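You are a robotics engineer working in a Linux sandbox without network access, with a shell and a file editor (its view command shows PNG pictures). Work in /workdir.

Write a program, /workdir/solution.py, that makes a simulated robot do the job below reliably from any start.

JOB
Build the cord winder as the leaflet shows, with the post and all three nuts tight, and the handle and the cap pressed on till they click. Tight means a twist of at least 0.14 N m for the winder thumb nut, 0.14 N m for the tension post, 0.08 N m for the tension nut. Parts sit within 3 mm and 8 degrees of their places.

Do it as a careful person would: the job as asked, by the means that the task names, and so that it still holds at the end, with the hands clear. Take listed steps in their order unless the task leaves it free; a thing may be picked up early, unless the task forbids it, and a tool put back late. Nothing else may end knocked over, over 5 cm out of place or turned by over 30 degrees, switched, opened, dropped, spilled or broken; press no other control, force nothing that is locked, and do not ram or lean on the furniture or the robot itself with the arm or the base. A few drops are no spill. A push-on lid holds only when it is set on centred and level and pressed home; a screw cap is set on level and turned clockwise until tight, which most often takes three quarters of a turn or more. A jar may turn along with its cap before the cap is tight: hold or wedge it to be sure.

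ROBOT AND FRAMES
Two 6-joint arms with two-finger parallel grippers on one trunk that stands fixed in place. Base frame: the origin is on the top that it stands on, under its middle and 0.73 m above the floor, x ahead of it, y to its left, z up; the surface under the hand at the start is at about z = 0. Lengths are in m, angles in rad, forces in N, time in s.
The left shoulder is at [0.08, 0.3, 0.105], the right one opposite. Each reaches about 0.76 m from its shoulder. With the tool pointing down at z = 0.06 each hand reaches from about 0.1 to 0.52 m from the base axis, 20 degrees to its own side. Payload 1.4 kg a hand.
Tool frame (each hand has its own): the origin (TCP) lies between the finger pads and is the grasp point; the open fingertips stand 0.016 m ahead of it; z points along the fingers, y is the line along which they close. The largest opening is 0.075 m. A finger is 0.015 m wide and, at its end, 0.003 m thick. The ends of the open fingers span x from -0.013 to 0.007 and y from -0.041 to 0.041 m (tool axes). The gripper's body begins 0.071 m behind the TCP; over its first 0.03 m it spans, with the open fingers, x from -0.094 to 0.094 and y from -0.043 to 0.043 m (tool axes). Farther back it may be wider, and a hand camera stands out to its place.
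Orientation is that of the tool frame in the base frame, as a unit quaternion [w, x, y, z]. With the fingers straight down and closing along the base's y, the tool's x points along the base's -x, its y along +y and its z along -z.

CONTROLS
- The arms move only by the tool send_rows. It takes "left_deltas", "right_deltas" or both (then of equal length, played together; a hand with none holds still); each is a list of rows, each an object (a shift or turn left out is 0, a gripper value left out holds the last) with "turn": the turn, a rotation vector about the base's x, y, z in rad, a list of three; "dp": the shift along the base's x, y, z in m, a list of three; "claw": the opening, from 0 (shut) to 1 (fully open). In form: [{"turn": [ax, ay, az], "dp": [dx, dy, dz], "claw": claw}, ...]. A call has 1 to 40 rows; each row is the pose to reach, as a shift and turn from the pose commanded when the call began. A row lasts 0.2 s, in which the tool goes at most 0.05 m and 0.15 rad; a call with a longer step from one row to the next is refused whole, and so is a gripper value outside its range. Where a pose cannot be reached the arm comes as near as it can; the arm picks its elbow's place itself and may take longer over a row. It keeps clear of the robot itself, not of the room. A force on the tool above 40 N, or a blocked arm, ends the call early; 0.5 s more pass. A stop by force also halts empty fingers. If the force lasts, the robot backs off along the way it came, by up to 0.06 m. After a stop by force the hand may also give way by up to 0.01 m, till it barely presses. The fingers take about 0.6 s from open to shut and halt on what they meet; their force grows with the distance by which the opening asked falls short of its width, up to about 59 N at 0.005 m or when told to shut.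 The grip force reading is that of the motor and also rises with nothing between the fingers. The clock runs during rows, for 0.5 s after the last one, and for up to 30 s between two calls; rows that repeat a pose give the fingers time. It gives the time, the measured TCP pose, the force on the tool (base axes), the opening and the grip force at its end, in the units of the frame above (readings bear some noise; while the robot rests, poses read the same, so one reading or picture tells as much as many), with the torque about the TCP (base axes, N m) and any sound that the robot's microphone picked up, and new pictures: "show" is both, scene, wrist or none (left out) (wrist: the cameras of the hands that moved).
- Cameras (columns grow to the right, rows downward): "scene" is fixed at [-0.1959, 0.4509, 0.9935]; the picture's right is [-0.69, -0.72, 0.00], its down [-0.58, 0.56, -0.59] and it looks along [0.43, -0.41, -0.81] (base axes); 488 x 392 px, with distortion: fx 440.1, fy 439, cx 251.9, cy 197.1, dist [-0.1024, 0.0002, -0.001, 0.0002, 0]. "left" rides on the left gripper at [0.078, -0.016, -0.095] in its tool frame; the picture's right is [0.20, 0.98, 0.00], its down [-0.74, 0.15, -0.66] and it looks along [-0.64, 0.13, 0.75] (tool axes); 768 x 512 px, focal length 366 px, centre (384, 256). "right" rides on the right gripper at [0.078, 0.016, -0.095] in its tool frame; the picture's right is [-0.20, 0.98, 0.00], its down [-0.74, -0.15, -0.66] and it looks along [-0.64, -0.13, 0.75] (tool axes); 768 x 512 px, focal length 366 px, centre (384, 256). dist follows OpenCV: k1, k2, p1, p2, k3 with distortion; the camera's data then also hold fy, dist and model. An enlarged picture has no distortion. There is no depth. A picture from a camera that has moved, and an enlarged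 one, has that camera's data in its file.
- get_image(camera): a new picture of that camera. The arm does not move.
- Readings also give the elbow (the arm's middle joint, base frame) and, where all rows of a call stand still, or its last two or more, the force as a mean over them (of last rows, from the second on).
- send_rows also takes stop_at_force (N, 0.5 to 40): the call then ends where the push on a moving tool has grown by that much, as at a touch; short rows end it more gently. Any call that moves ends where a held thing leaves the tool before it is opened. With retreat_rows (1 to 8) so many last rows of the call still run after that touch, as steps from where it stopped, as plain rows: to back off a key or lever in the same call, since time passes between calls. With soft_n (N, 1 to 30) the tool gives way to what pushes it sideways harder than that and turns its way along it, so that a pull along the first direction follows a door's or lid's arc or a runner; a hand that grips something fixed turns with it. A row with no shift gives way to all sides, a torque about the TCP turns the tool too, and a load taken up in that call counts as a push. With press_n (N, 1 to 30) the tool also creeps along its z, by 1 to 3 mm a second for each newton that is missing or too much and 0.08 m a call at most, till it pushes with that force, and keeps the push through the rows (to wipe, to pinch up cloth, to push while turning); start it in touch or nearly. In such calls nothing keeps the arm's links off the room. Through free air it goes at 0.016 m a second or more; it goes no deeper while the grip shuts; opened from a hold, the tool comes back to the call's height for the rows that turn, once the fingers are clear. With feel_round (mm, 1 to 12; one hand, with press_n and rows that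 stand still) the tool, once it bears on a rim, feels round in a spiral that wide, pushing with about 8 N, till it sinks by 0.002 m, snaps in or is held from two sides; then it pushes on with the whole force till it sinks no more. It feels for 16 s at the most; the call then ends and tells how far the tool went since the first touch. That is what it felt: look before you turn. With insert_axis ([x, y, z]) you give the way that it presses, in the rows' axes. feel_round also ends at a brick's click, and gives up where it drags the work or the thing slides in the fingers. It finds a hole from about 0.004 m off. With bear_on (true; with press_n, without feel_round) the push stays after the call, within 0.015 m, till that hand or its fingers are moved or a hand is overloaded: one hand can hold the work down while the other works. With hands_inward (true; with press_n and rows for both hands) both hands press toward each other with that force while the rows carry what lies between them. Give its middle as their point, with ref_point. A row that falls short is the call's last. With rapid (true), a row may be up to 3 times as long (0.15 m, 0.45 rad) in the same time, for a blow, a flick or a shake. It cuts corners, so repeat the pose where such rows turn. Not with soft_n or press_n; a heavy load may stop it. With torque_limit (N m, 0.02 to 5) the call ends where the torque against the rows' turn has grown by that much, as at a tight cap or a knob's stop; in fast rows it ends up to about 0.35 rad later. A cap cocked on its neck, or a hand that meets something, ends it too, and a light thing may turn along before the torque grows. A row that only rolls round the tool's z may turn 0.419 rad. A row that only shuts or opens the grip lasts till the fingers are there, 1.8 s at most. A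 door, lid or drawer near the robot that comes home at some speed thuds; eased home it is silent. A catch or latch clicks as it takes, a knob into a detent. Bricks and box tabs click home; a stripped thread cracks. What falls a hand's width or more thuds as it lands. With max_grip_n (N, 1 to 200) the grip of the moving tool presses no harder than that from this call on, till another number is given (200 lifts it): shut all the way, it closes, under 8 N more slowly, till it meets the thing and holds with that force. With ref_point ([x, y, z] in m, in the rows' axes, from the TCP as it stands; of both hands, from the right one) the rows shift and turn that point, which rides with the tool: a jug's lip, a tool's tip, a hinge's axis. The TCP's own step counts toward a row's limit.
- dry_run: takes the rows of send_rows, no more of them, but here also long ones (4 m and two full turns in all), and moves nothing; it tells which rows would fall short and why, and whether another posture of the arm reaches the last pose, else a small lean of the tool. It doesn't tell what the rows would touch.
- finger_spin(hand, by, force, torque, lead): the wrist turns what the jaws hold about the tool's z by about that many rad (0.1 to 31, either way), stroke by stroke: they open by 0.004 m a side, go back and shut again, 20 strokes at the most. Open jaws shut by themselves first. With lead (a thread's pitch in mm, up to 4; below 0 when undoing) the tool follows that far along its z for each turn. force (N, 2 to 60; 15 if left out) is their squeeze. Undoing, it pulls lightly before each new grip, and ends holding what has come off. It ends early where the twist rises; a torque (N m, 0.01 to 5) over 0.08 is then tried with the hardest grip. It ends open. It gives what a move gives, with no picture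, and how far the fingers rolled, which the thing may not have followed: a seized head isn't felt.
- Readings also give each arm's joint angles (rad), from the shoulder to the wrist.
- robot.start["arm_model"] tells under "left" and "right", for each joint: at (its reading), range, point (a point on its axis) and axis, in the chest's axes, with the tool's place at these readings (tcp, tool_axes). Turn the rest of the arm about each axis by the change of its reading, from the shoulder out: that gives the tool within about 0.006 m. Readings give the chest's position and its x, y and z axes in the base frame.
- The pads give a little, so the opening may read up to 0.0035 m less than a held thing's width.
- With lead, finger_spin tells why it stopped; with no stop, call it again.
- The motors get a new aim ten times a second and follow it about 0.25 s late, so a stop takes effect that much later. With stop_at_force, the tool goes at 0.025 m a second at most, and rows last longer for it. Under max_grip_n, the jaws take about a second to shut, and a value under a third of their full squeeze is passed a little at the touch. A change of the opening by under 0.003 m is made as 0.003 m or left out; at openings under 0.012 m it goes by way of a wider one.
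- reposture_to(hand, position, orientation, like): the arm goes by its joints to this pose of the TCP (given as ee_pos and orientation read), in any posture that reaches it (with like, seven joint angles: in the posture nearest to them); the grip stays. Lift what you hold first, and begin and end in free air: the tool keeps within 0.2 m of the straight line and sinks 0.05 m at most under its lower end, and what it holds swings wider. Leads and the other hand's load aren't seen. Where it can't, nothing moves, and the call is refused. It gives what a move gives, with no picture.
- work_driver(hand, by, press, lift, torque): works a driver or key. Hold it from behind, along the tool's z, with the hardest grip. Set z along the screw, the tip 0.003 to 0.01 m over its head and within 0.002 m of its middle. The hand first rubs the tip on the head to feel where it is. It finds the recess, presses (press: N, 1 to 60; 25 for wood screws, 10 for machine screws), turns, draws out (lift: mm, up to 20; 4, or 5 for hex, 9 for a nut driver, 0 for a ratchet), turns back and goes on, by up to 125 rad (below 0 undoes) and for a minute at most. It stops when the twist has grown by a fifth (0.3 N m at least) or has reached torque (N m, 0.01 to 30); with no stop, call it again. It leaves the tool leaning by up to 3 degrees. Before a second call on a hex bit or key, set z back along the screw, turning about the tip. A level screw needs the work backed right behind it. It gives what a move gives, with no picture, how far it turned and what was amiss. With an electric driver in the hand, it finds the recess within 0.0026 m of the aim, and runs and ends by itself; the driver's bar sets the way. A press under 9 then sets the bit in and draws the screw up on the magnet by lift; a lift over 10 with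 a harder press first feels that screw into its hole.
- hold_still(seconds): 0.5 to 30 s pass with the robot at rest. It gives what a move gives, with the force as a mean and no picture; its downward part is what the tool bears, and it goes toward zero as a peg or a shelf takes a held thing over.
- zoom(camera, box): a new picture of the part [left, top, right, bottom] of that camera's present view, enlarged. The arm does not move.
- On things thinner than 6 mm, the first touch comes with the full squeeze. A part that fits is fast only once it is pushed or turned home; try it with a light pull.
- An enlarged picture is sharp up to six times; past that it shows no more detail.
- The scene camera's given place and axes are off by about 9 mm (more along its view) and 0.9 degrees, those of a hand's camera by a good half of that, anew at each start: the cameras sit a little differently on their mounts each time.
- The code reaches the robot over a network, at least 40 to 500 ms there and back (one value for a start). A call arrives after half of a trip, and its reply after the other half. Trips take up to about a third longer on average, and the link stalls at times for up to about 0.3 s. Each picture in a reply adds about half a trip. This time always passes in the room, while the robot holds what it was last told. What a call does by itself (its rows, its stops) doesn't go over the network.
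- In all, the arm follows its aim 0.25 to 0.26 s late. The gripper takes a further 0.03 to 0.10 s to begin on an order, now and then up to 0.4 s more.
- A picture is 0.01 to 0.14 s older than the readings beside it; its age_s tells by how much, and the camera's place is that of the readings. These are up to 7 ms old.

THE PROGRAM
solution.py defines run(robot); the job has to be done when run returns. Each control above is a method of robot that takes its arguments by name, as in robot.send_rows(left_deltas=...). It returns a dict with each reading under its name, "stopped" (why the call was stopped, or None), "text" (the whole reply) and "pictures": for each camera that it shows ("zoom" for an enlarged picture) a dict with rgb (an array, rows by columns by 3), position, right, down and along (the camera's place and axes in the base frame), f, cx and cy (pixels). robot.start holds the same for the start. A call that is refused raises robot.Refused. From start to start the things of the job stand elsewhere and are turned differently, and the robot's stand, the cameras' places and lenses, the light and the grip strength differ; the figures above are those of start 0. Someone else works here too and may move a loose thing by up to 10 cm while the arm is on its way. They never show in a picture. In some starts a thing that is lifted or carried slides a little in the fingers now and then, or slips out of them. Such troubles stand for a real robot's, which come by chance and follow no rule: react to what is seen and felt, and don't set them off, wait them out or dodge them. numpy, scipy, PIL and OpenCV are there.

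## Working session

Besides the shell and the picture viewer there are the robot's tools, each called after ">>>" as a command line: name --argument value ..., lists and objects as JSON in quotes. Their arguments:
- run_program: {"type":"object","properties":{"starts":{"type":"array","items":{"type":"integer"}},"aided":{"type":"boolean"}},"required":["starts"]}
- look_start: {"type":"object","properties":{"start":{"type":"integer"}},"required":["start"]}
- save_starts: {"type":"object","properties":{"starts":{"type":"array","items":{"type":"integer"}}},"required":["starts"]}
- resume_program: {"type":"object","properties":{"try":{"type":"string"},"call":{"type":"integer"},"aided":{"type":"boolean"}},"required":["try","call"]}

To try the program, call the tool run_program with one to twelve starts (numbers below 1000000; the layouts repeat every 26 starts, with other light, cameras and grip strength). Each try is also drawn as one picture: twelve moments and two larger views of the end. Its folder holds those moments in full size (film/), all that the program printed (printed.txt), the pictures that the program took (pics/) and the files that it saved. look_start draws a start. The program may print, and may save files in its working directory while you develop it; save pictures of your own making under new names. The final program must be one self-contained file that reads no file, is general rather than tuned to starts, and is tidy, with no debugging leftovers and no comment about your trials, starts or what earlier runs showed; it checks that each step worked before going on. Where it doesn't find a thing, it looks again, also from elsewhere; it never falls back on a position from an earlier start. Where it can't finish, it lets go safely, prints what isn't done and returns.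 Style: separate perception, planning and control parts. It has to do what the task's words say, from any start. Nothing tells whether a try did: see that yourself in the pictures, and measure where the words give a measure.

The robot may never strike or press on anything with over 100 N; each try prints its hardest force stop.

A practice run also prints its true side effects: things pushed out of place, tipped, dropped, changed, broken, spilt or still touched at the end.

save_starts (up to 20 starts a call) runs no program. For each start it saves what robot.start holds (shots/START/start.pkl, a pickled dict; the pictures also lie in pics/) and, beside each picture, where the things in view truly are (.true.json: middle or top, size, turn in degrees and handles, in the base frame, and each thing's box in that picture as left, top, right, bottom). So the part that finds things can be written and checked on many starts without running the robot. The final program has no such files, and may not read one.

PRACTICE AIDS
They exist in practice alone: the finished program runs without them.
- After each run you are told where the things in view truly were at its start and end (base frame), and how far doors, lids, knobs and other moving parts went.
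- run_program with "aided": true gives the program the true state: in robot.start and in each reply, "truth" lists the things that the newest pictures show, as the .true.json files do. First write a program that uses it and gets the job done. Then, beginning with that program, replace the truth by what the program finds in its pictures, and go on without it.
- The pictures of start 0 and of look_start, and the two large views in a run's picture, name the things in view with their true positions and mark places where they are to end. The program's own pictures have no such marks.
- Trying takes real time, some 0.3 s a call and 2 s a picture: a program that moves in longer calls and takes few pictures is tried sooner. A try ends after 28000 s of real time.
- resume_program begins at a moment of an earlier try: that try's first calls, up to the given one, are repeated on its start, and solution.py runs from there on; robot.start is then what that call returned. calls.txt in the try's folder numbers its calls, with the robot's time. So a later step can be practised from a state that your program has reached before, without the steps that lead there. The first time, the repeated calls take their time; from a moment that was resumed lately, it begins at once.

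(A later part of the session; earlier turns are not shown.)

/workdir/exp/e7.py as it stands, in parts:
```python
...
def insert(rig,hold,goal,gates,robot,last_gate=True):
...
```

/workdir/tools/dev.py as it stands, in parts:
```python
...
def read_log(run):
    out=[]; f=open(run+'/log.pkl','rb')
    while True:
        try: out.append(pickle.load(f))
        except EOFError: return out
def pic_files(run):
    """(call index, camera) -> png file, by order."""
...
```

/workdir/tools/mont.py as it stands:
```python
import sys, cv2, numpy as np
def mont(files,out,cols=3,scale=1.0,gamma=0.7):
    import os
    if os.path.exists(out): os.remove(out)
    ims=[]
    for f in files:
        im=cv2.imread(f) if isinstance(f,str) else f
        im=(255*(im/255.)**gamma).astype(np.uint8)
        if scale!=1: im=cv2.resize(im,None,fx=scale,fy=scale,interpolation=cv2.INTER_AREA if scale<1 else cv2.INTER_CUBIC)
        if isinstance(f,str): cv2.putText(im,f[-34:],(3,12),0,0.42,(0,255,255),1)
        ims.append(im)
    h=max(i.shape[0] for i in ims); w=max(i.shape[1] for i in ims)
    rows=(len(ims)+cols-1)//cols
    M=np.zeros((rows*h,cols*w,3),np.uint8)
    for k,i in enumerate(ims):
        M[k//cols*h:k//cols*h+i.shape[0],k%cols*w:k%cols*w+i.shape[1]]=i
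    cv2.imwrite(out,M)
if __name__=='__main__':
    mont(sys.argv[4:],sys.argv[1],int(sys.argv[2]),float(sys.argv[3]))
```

View /workdir/v/m.png

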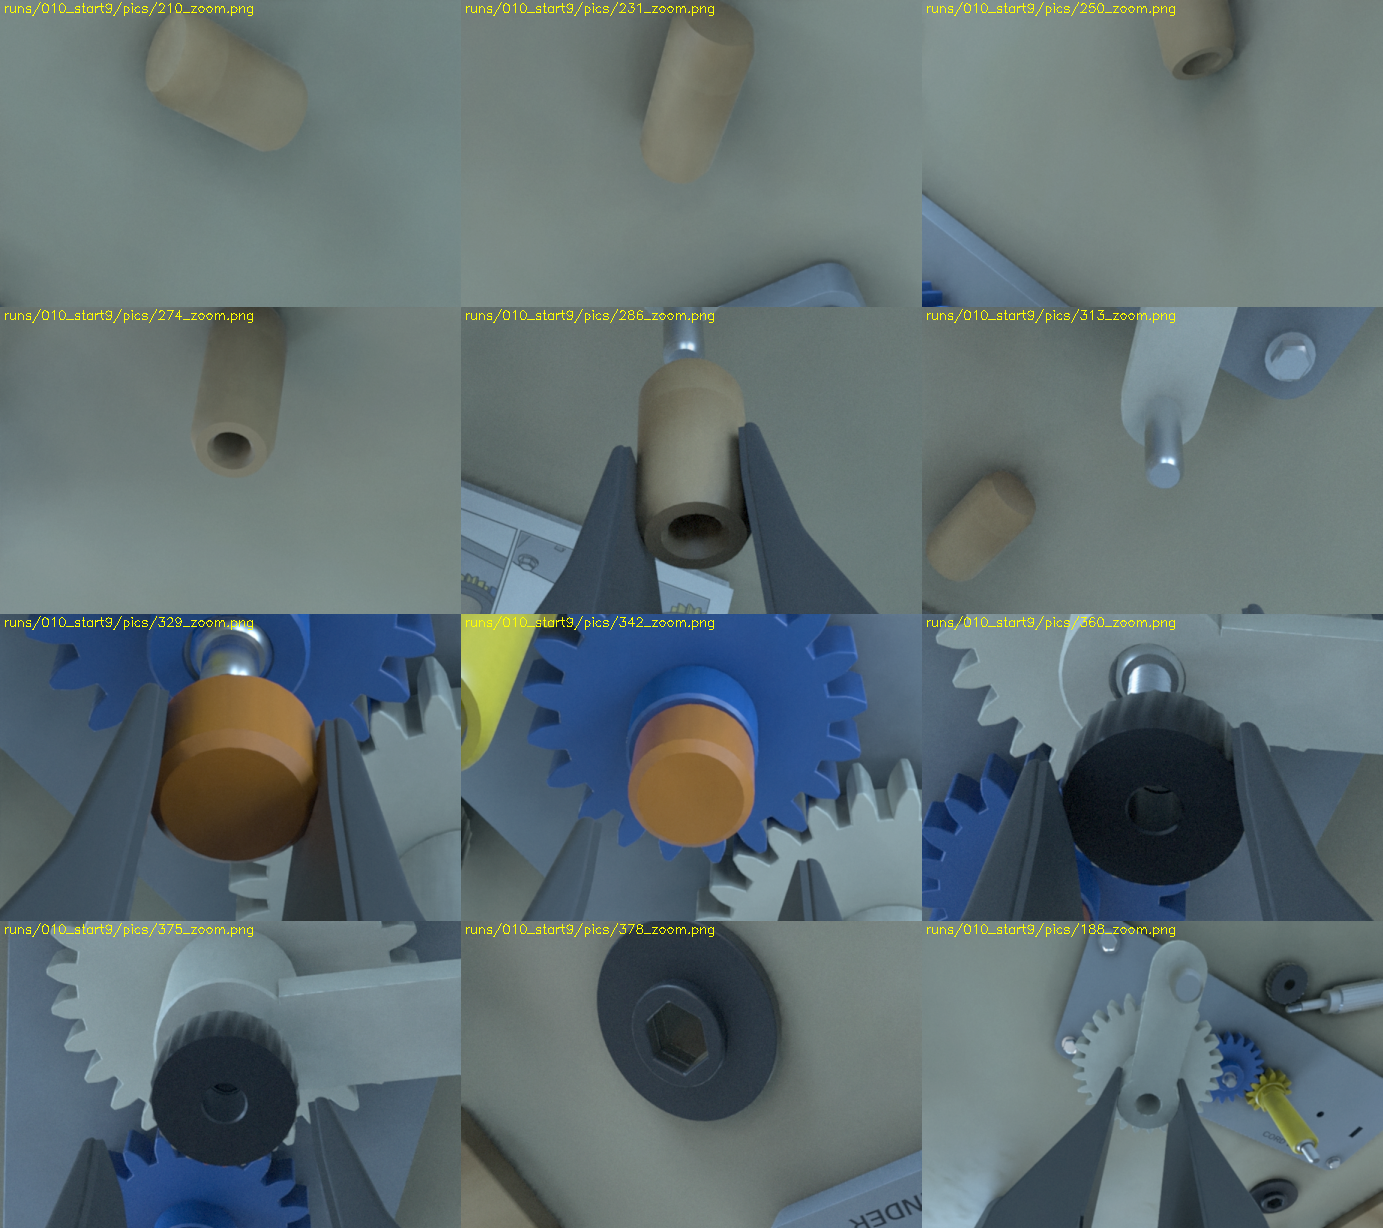

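```bash
cd /workdir && python3 - <<'E'
import sys; sys.path.insert(0,'tools')
import dev
L=dev.read_log('runs/010_start9')
for n,name,kw,r,t in L:
    if name=='finger_spin': print({k:v for k,v in r.items() if k not in('text','truth')})
    if 317<=n<=334 and not name.startswith('note'):
        print(n,name,r.get('right_ee_pos'),r.get('right_contact_force'),r.get('right_finger_gap'),[ (th['centre'],th['yaw'],th['tilt'],th['size']) for th in r.get('truth',[]) if 'thumb' in th['name'] and th['centre'][2]>.03])
r=[r for n,name,kw,r,t in L if n==331 and 'truth' in r][0]
for th in r['truth']: print(th)
E
```

```text
317 send_rows [0.2815, -0.0291, 0.1011] [2.1, 0.3, 1.3] 0.0224 [([0.283, -0.028, 0.079], -135.0, 3, [0.024, 0.024, 0.014])]
318 get_image None None None [([0.283, -0.028, 0.079], -135.0, 3, [0.024, 0.024, 0.014])]
319 zoom None None None [([0.283, -0.028, 0.079], -135.0, 3, [0.024, 0.024, 0.014])]
320 send_rows [0.2785, -0.0258, 0.0993] [1.9, 1.2, 0.0] 0.0224 [([0.28, -0.024, 0.077], -135.0, 3, [0.024, 0.024, 0.014])]
321 send_rows [0.2788, -0.0254, 0.0994] [0.6, -0.5, -0.3] 0.0224 [([0.28, -0.024, 0.077], -135.0, 3, [0.024, 0.024, 0.014])]
322 send_rows [0.2787, -0.0254, 0.0994] [-0.2, 0.5, 0.5] 0.0224 [([0.28, -0.024, 0.077], -135.0, 3, [0.024, 0.024, 0.014])]
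323 send_rows [0.2787, -0.0253, 0.0994] [0.0, 0.2, 1.3] 0.0224 [([0.28, -0.024, 0.077], -135.0, 3, [0.024, 0.024, 0.014])]
324 send_rows [0.2787, -0.0254, 0.0994] [-0.3, 0.2, 0.4] 0.0224 [([0.28, -0.024, 0.077], -135.0, 3, [0.024, 0.024, 0.014])]
325 send_rows [0.2778, -0.0263, 0.093] [1.1, 1.4, 1.6] 0.0224 [([0.279, -0.025, 0.071], -135.0, 3, [0.024, 0.024, 0.014])]
{'stopped': None, 'clock': 587.9, 'left_ee_pos': [0.199, 0.2999, 0.1714], 'left_orientation': [0.074, -0.002, 0.997, 0.0], 'left_contact_force': [1.7, -0.7, 1.1], 'left_mean force': [1.04, -0.79, 1.05], 'left_moment': [0.04, -0.02, 0.03], 'left_finger_gap': 0.0248, 'left_finger_force': 0.1, 'left_joint angles': [0.0, -0.449, 0.0, 1.969, 1.475, 1.571, 0.003], 'left_elbow': [-0.0348, 0.3001, 0.3431], 'right_ee_pos': [0.2801, -0.0307, 0.0804], 'right_orientation': [-0.069, 0.556, 0.828, 0.009], 'right_contact_force': [0.6, -0.4, 0.3], 'right_mean force': [0.86, 0.16, 0.36], 'right_moment': [0.0, 0.03, 0.05], 'right_finger_gap': 0.0751, 'right_finger_force': 0.1, 'right_joint angles': [0.7, 0.251, 0.0, 1.747, 1.166, 1.435, 1.881], 'right_elbow': [0.1259, -0.2451, 0.3611], 'chest position': [0.0001, 0.0003, 0.1049], 'chest axes': [[1.0, 0.0, 0.0], [0.0, 1.0, 0.0], [0.0, 0.0, 1.0]], 'fingers rolled': 2.688, 'strokes': 3, 'pictures': {}}
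326 finger_spin [0.2801, -0.0307, 0.0804] [0.6, -0.4, 0.3] 0.0751 [([0.28, -0.025, 0.067], 76.0, 0, [0.024, 0.024, 0.014])]
327 reposture_to [0.2804, -0.0309, 0.0804] [0.3, 0.6, 0.3] 0.0751 [([0.28, -0.025, 0.067], 76.0, 0, [0.024, 0.024, 0.014])]
328 send_rows [0.2804, -0.0309, 0.0804] [1.0, 0.8, 0.9] 0.0751 [([0.28, -0.025, 0.067], 76.0, 0, [0.024, 0.024, 0.014])]
329 send_rows [0.2806, -0.031, 0.0804] [0.4, -0.4, -0.6] 0.0303 [([0.28, -0.025, 0.067], 76.0, 0, [0.024, 0.024, 0.014])]
330 send_rows [0.2792, -0.031, 0.1028] [0.8, 0.1, -1.2] 0.0303 [([0.28, -0.025, 0.067], 76.0, 0, [0.024, 0.024, 0.014])]
331 get_image None None None [([0.28, -0.025, 0.067], 76.0, 0, [0.024, 0.024, 0.014])]
332 zoom None None None [([0.28, -0.025, 0.067], 76.0, 0, [0.024, 0.024, 0.014])]
333 send_rows [0.2112, -0.2162, 0.1035] [0.5, 0.9, 0.2] 0.0303 [([0.28, -0.025, 0.067], 76.0, 0, [0.024, 0.024, 0.014])]
334 get_image None None None [([0.28, -0.025, 0.067], 76.0, 0, [0.024, 0.024, 0.014])]
{'name': 'crank wheel', 'centre': [0.29, -0.022, 0.047], 'size': [0.096, 0.074, 0.062], 'yaw': -164.0, 'tilt': 0, 'foot_top_z': [0.016, 0.078]}
{'name': 'idler gear', 'centre': [0.28, -0.086, 0.026], 'size': [0.054, 0.054, 0.02], 'yaw': -11.0, 'tilt': 0, 'foot_top_z': [0.016, 0.036]}
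{'name': 'reel pinion', 'centre': [0.28, -0.126, 0.051], 'size': [0.034, 0.034, 0.07], 'yaw': -150.0, 'tilt': 0, 'foot_top_z': [0.016, 0.086]}
{'name': 'drive flange', 'centre': [0.167, -0.236, 0.006], 'size': [0.056, 0.056, 0.012], 'yaw': -87.0, 'tilt': 0, 'foot_top_z': [0.0, 0.012]}
{'name': 'reel core', 'centre': [0.198, -0.578, 0.017], 'size': [0.033, 0.034, 0.044], 'yaw': 83.0, 'tilt': 90, 'foot_top_z': [0.0, 0.033]}
{'name': 'top flange', 'centre': [0.481, -0.416, 0.006], 'size': [0.056, 0.056, 0.012], 'yaw': -31.0, 'tilt': 0, 'foot_top_z': [0.0, 0.012]}
{'name': 'tension disc', 'centre': [0.211, -0.384, 0.02], 'size': [0.028, 0.028, 0.005], 'yaw': -95.0, 'tilt': 180, 'foot_top_z': [0.017, 0.022]}
{'name': 'tension disc', 'centre': [0.205, -0.449, 0.023], 'size': [0.028, 0.028, 0.005], 'yaw': -95.0, 'tilt': 0, 'foot_top_z': [0.021, 0.026]}
{'name': 'tension spring', 'centre': [0.177, -0.153, 0.007], 'size': [0.009, 0.01, 0.014], 'yaw': -23.0, 'tilt': 0, 'foot_top_z': [0.0, 0.014]}
{'name': 'cord guide', 'centre': [0.314, -0.521, 0.041], 'size': [0.008, 0.018, 0.057], 'yaw': -95.0, 'tilt': 0, 'foot_top_z': [0.013, 0.069]}
{'name': 'idler cap', 'centre': [0.28, -0.085, 0.042], 'size': [0.018, 0.018, 0.011], 'yaw': -168.0, 'tilt': 0, 'foot_top_z': [0.037, 0.048]}
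{'name': 'crank handle', 'centre': [0.409, -0.028, 0.01], 'size': [0.019, 0.019, 0.036], 'yaw': -104.0, 'tilt': 90, 'foot_top_z': [-0.003, 0.022]}
{'name': 'winder thumb nut', 'centre': [0.28, -0.025, 0.067], 'size': [0.024, 0.024, 0.014], 'yaw': 76.0, 'tilt': 0, 'foot_top_z': [0.06, 0.074]}
{'name': 'tension post', 'centre': [0.355, -0.132, 0.009], 'size': [0.018, 0.018, 0.07], 'yaw': 41.0, 'tilt': 90, 'foot_top_z': [-0.004, 0.021]}
{'name': 'tension nut', 'centre': [0.371, -0.285, 0.007], 'size': [0.02, 0.02, 0.013], 'yaw': 89.0, 'tilt': 0, 'foot_top_z': [0.0, 0.013]}
{'name': 'cord winder leaflet', 'centre': [0.551, -0.123, 0.133], 'size': [0.42, 0.193, 0.265], 'yaw': -92.0, 'tilt': 0, 'foot_top_z': [0.0, 0.265]}
```

```bash
cd /workdir && cat start0/pics/000_right.json | head -c 1500; echo; ls pics | head; ls shots/0 shots/0/pics; ls v | head -80
```

```text
{"position": [0.3225, -0.2811, 0.2167], "right": [0.1954, 0.9807, -0.001], "down": [0.7629, -0.1515, 0.6286], "along": [0.6163, -0.1236, -0.7778], "f": 366.4, "cx": 384.0, "cy": 256.0, "age_s": 0.108}
shots/0:
pics
start.pkl

shots/0/pics:
000_left.json
000_left.png
000_left.true.json
000_right.json
000_right.png
000_right.true.json
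000_scene.json
000_scene.png
000_scene.true.json
a.png
b.png
calobs.pkl
cals.pkl
e2.pkl
fingers.pkl
fingers1.pkl
fingers2.pkl
m.png
mounts.pkl
parts.pkl
plate1.pkl
plate2.pkl
plateW.pkl
truth.pkl
x.pkl
```

View /workdir/start0/pics/000_right.png

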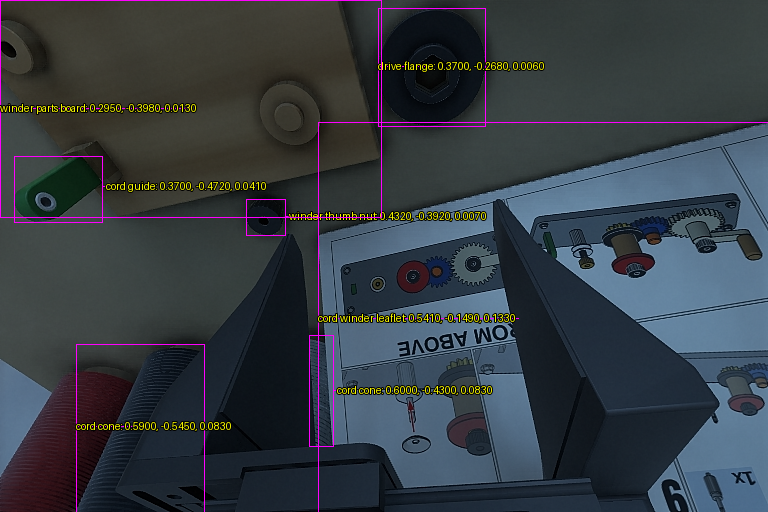

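```bash
cd /workdir && ls runs/002_start1/pics runs/003_start5/pics runs/004_start0/pics | tr '\n' ' ' | head -c 3000
```

```text
runs/002_start1/pics: 000_left.json 000_left.png 000_right.json 000_right.png 000_scene.json 000_scene.png  runs/003_start5/pics: 000_left.json 000_left.png 000_right.json 000_right.png 000_scene.json 000_scene.png 001_zoom.json 001_zoom.png 002_zoom.json 002_zoom.png 003_zoom.json 003_zoom.png 004_zoom.json 004_zoom.png 005_zoom.json 005_zoom.png 006_zoom.json 006_zoom.png 007_zoom.json 007_zoom.png 008_zoom.json 008_zoom.png 009_zoom.json 009_zoom.png  runs/004_start0/pics: 000_left.json 000_left.png 000_right.json 000_right.png 000_scene.json 000_scene.png 024_right.json 024_right.png 025_zoom.json 025_zoom.png 026_right.json 026_right.png 027_right.json 027_right.png 
```

```bash
cd /workdir && python3 tools/mont.py v/m.png 3 0.62 runs/003_start5/pics/00{1,2,3,4,5,6,7,8,9}_zoom.png
```

```text
(no output)
```

View /workdir/v/m.png

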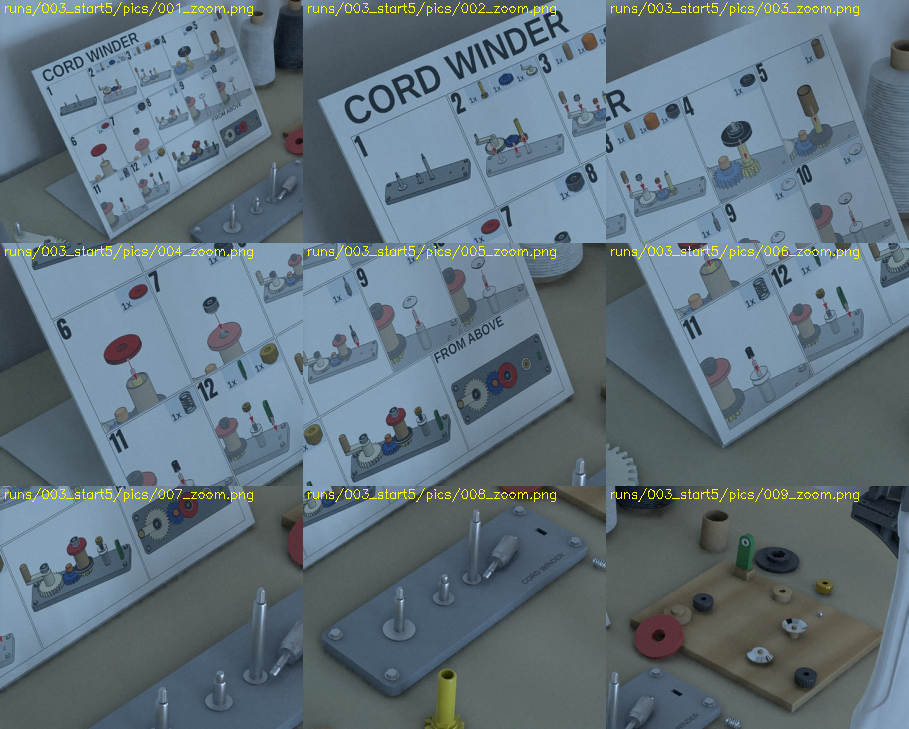

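```bash
cd /workdir && cat tools/pfit.py; cat exp/e5.py; python3 - <<'E'
import sys; sys.path.insert(0,'tools')
import dev
for run in('runs/008_start0','runs/008_start11'):
    L=dev.read_log(run); F=dev.pic_files(run)
    print([(kw.get('name'),F[n,'zoom'][-12:-9]) for n,name,kw,r,t in L if name=='note:part'])
E
```

```text
def param_fit(build,params,groups,free,reaches=(8,5,4,3,2.5,2,2),count=600,psig=2.0,verbose=True):
    """groups: dicts with T, views=[(picture, arg, others[, pre])], spread(6x6); build(params,arg)->Mesh"""
    params=dict(params); p0=np.array([params[k] for k in free],float)
    for g in groups: g.setdefault('prior',g['T'].copy())
    for reach in reaches:
        cache={}
        def meshes(arg):
            if arg not in cache:
                m=build(params,arg); cache[arg]=(m,np.array([(build({**params,k:params[k]+.01},arg).vertices-m.vertices)/.01 for k in free]).reshape(len(free),-1,3))
            return cache[arg]
        data=[]
        for g in groups:
            Js=[];Ks=[];os_=[];ws=[]
            for pic,arg,others in g['views']:
                m,dV=meshes(arg); e=Edges(pic,m,g['T'],others,count); ends,al=m.last_samples
                if len(e)<8: continue
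                ends,al=ends[e.keep],al[e.keep]
                o,w,nrm=e.search(g['T'],reach); J=e.jacobian(g['T'],nrm)
                dP=dV[:,ends[:,0]]*(1-al)[:,None]+dV[:,ends[:,1]]*al[:,None]
                Ks.append(np.einsum('kni,ni->nk',dP,J[:,:3]@g['T'][:3,:3])); Js.append(J); os_.append(o); ws.append(w)
            data.append((np.vstack(Js),np.vstack(Ks),np.hstack(os_),np.hstack(ws)) if Js else None)
        sc=max(.3*reach,.6); dp=np.zeros(len(free)); steps=[np.zeros(6) for g in groups]
        for it in range(6):
            H=np.eye(len(free))/psig**2; b=-(np.array([params[k] for k in free])-p0)/psig**2; keep=[]
            for g,d,s in zip(groups,data,steps):
                if d is None: keep.append(None); continue
                J,K,o,w=d; r=o-J@s-K@dp; a=w/(1+(r/sc)**2)**1.5/sc**2*.2
                g['support']=(w*(abs(r)<1.2)).mean()
                Fm=np.linalg.inv(g['spread']); A=np.linalg.inv((J.T*a)@J+Fm); B=(J.T*a)@K; c=J.T@(a*o)-Fm@difference(g['T'],g['prior'])
                g['info']=(J.T*a)@J
                H+=(K.T*a)@K-B.T@A@B; b+=K.T@(a*o)-B.T@A@c; keep.append((A,B,c))
            dp=np.linalg.solve(H,b); steps=[np.zeros(6) if k is None else k[0]@(k[2]-k[1]@dp) for k in keep]
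        for k,v in zip(free,dp): params[k]+=v
        for g,s in zip(groups,steps): g['T']=nudged(g['T'],s)
    if verbose:
        sd=np.sqrt(np.diag(np.linalg.inv(H)))
        print(' '.join(f'{k}={params[k]:.2f}'+(f'(±{s:.1f})' if s>.25 else '') for k,s in zip(free,sd)))
        print('support',np.array([g.get('support',0) for g in groups]))
    return params
class NS:
    def __init__(s,d): s.__dict__.update(d)
def run(robot):
    robot=dev.Recorder(robot); t0=time.process_time()
    rig,parts,views=startup(robot); cal=rig.calibration
    robot.note('cal',state=cal.state,cov=cal.covariance,mounts={s:a.mount for s,a in cal.arms.items()},board=rig.board.pose,cpu=time.process_time()-t0)
    for side in('left','right'):
        arm=rig.arms[side]
        for p in sorted([p for p in parts if nearest_arm(rig,p.middle) is arm],key=lambda p:azimuth(p.middle-arm.kinematics.origin)):
            avoid=[]
            for i in range(2):
                try: v=rig.look_at(arm,p.middle,p.mesh.size,avoid)
                except Trouble as e: robot.note('trouble',e=str(e)); continue
                if v is None: robot.note('noview',name=p.kind.name); break
                avoid.append(unit(v.camera[:3,3]-p.middle))
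                pic=arm.enlarged(v,p.middle,p.mesh.size+.016)
                f=search_part(v,pic,p.kind,p.middle,.016,rig.room.without(p).things)
                robot.note('part',name=p.kind.name,id=parts.index(p),truth=p.truth,side=side,q=v.q,lag=v.lag,gap=v.gap,camera=v.camera,fit=f.pose,support=f.support)
                if f.support>.4: p.pose=v.camera@f.pose
        # free spots
        body=rig.body(arm); rng=np.random.default_rng(0); done=0
        for trial in range(300):
            r=(.25,.42)[done]; az=rng.uniform(-1.2,1.2); P=arm.kinematics.origin*[1,1,0]+r*heading(az)
            if P[0]<.1 or abs(P[1])>.45: continue
            H=pose(P+[0,0,.016+.012],rot(EZ*(az+rng.uniform(-1,1)))@Kinematics.TOOL[:3,:3])
            if Body(arm.model,rig.room_of(arm),.02).approach_cost(H[None],.04,.009)[0]>1: continue
            try:
                rig.travel(arm,arm.model.solve(shifted(H,.04*EZ)),.004); arm.glide(H)
                for k in range(6):
                    goal=arm.model.solve(shifted(H,rng.uniform(-1,1,3)*[.002,.002,0]))
                    for j in range(3): arm.follow([goal]) if j==0 else arm.command([arm.aim+(goal-arm.q)]); robot.note('nudge',side=side,goal=goal,q=arm.q,aim=arm.aim,j=j)
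                for d in(8,11,13,15,18,22,27,33,22,12,0):
                    goal=arm.model.solve(shifted(H,-d*MM*EZ)); arm.command([goal+arm.way*0]*2); robot.note('press',side=side,d=d,goal=goal,q=arm.q,aim=arm.aim,hand=arm.hand,spot=done)
                arm.glide(shifted(H,.04*EZ))
            except Trouble as e: robot.note('trouble',e=str(e)); arm.glide(shifted(H,.04*EZ))
            done+=1
            if done==2: break
    rig.park(rig.working); robot.note('end',cpu=time.process_time()-t0)
[('idler gear', '070'), ('idler gear', '073'), ('crank handle', '077'), ('crank handle', '081'), ('idler cap', '084'), ('idler cap', '088'), ('crank wheel', '091'), ('crank wheel', '095'), ('tension post', '171'), ('tension post', '174'), ('tension spring', '177'), ('tension spring', '181'), ('reel core', '184'), ('reel core', '187'), ('top flange', '190'), ('top flange', '194'), ('thumb nut', '197'), ('thumb nut', '200'), ('tension disc', '204'), ('tension disc', '207'), ('cord guide', '210'), ('cord guide', '215'), ('thumb nut', '218'), ('thumb nut', '221'), ('tension disc', '224'), ('tension disc', '228'), ('drive flange', '231'), ('drive flange', '234'), ('reel pinion', '238'), ('reel pinion', '241'), ('tension nut', '244'), ('tension nut', '247')]
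[('reel pinion', '066'), ('reel pinion', '070'), ('idler cap', '074'), ('idler cap', '078'), ('crank wheel', '081'), ('crank wheel', '085'), ('tension nut', '161'), ('tension nut', '164'), ('reel core', '168'), ('reel core', '171'), ('top flange', '174'), ('top flange', '179'), ('tension disc', '182'), ('tension disc', '186'), ('cord guide', '189'), ('cord guide', '193'), ('tension disc', '197'), ('tension disc', '200'), ('tension spring', '203'), ('tension spring', '206'), ('thumb nut', '210'), ('thumb nut', '213'), ('tension post', '216'), ('tension post', '220'), ('thumb nut', '223'), ('thumb nut', '226'), ('drive flange', '229'), ('drive flange', '234'), ('idler gear', '237'), ('idler gear', '240'), ('crank handle', '243'), ('crank handle', '247')]
```

```bash
cd /workdir && A=runs/008_start0/pics; B=runs/008_start11/pics; python3 tools/mont.py v/m.png 4 0.5 $A/{171,174,177,181,197,200,244,247,204,207,224,228}_zoom.png $B/{216,220,203,206,161,164,189,193}_zoom.png
```

```text
(no output)
```

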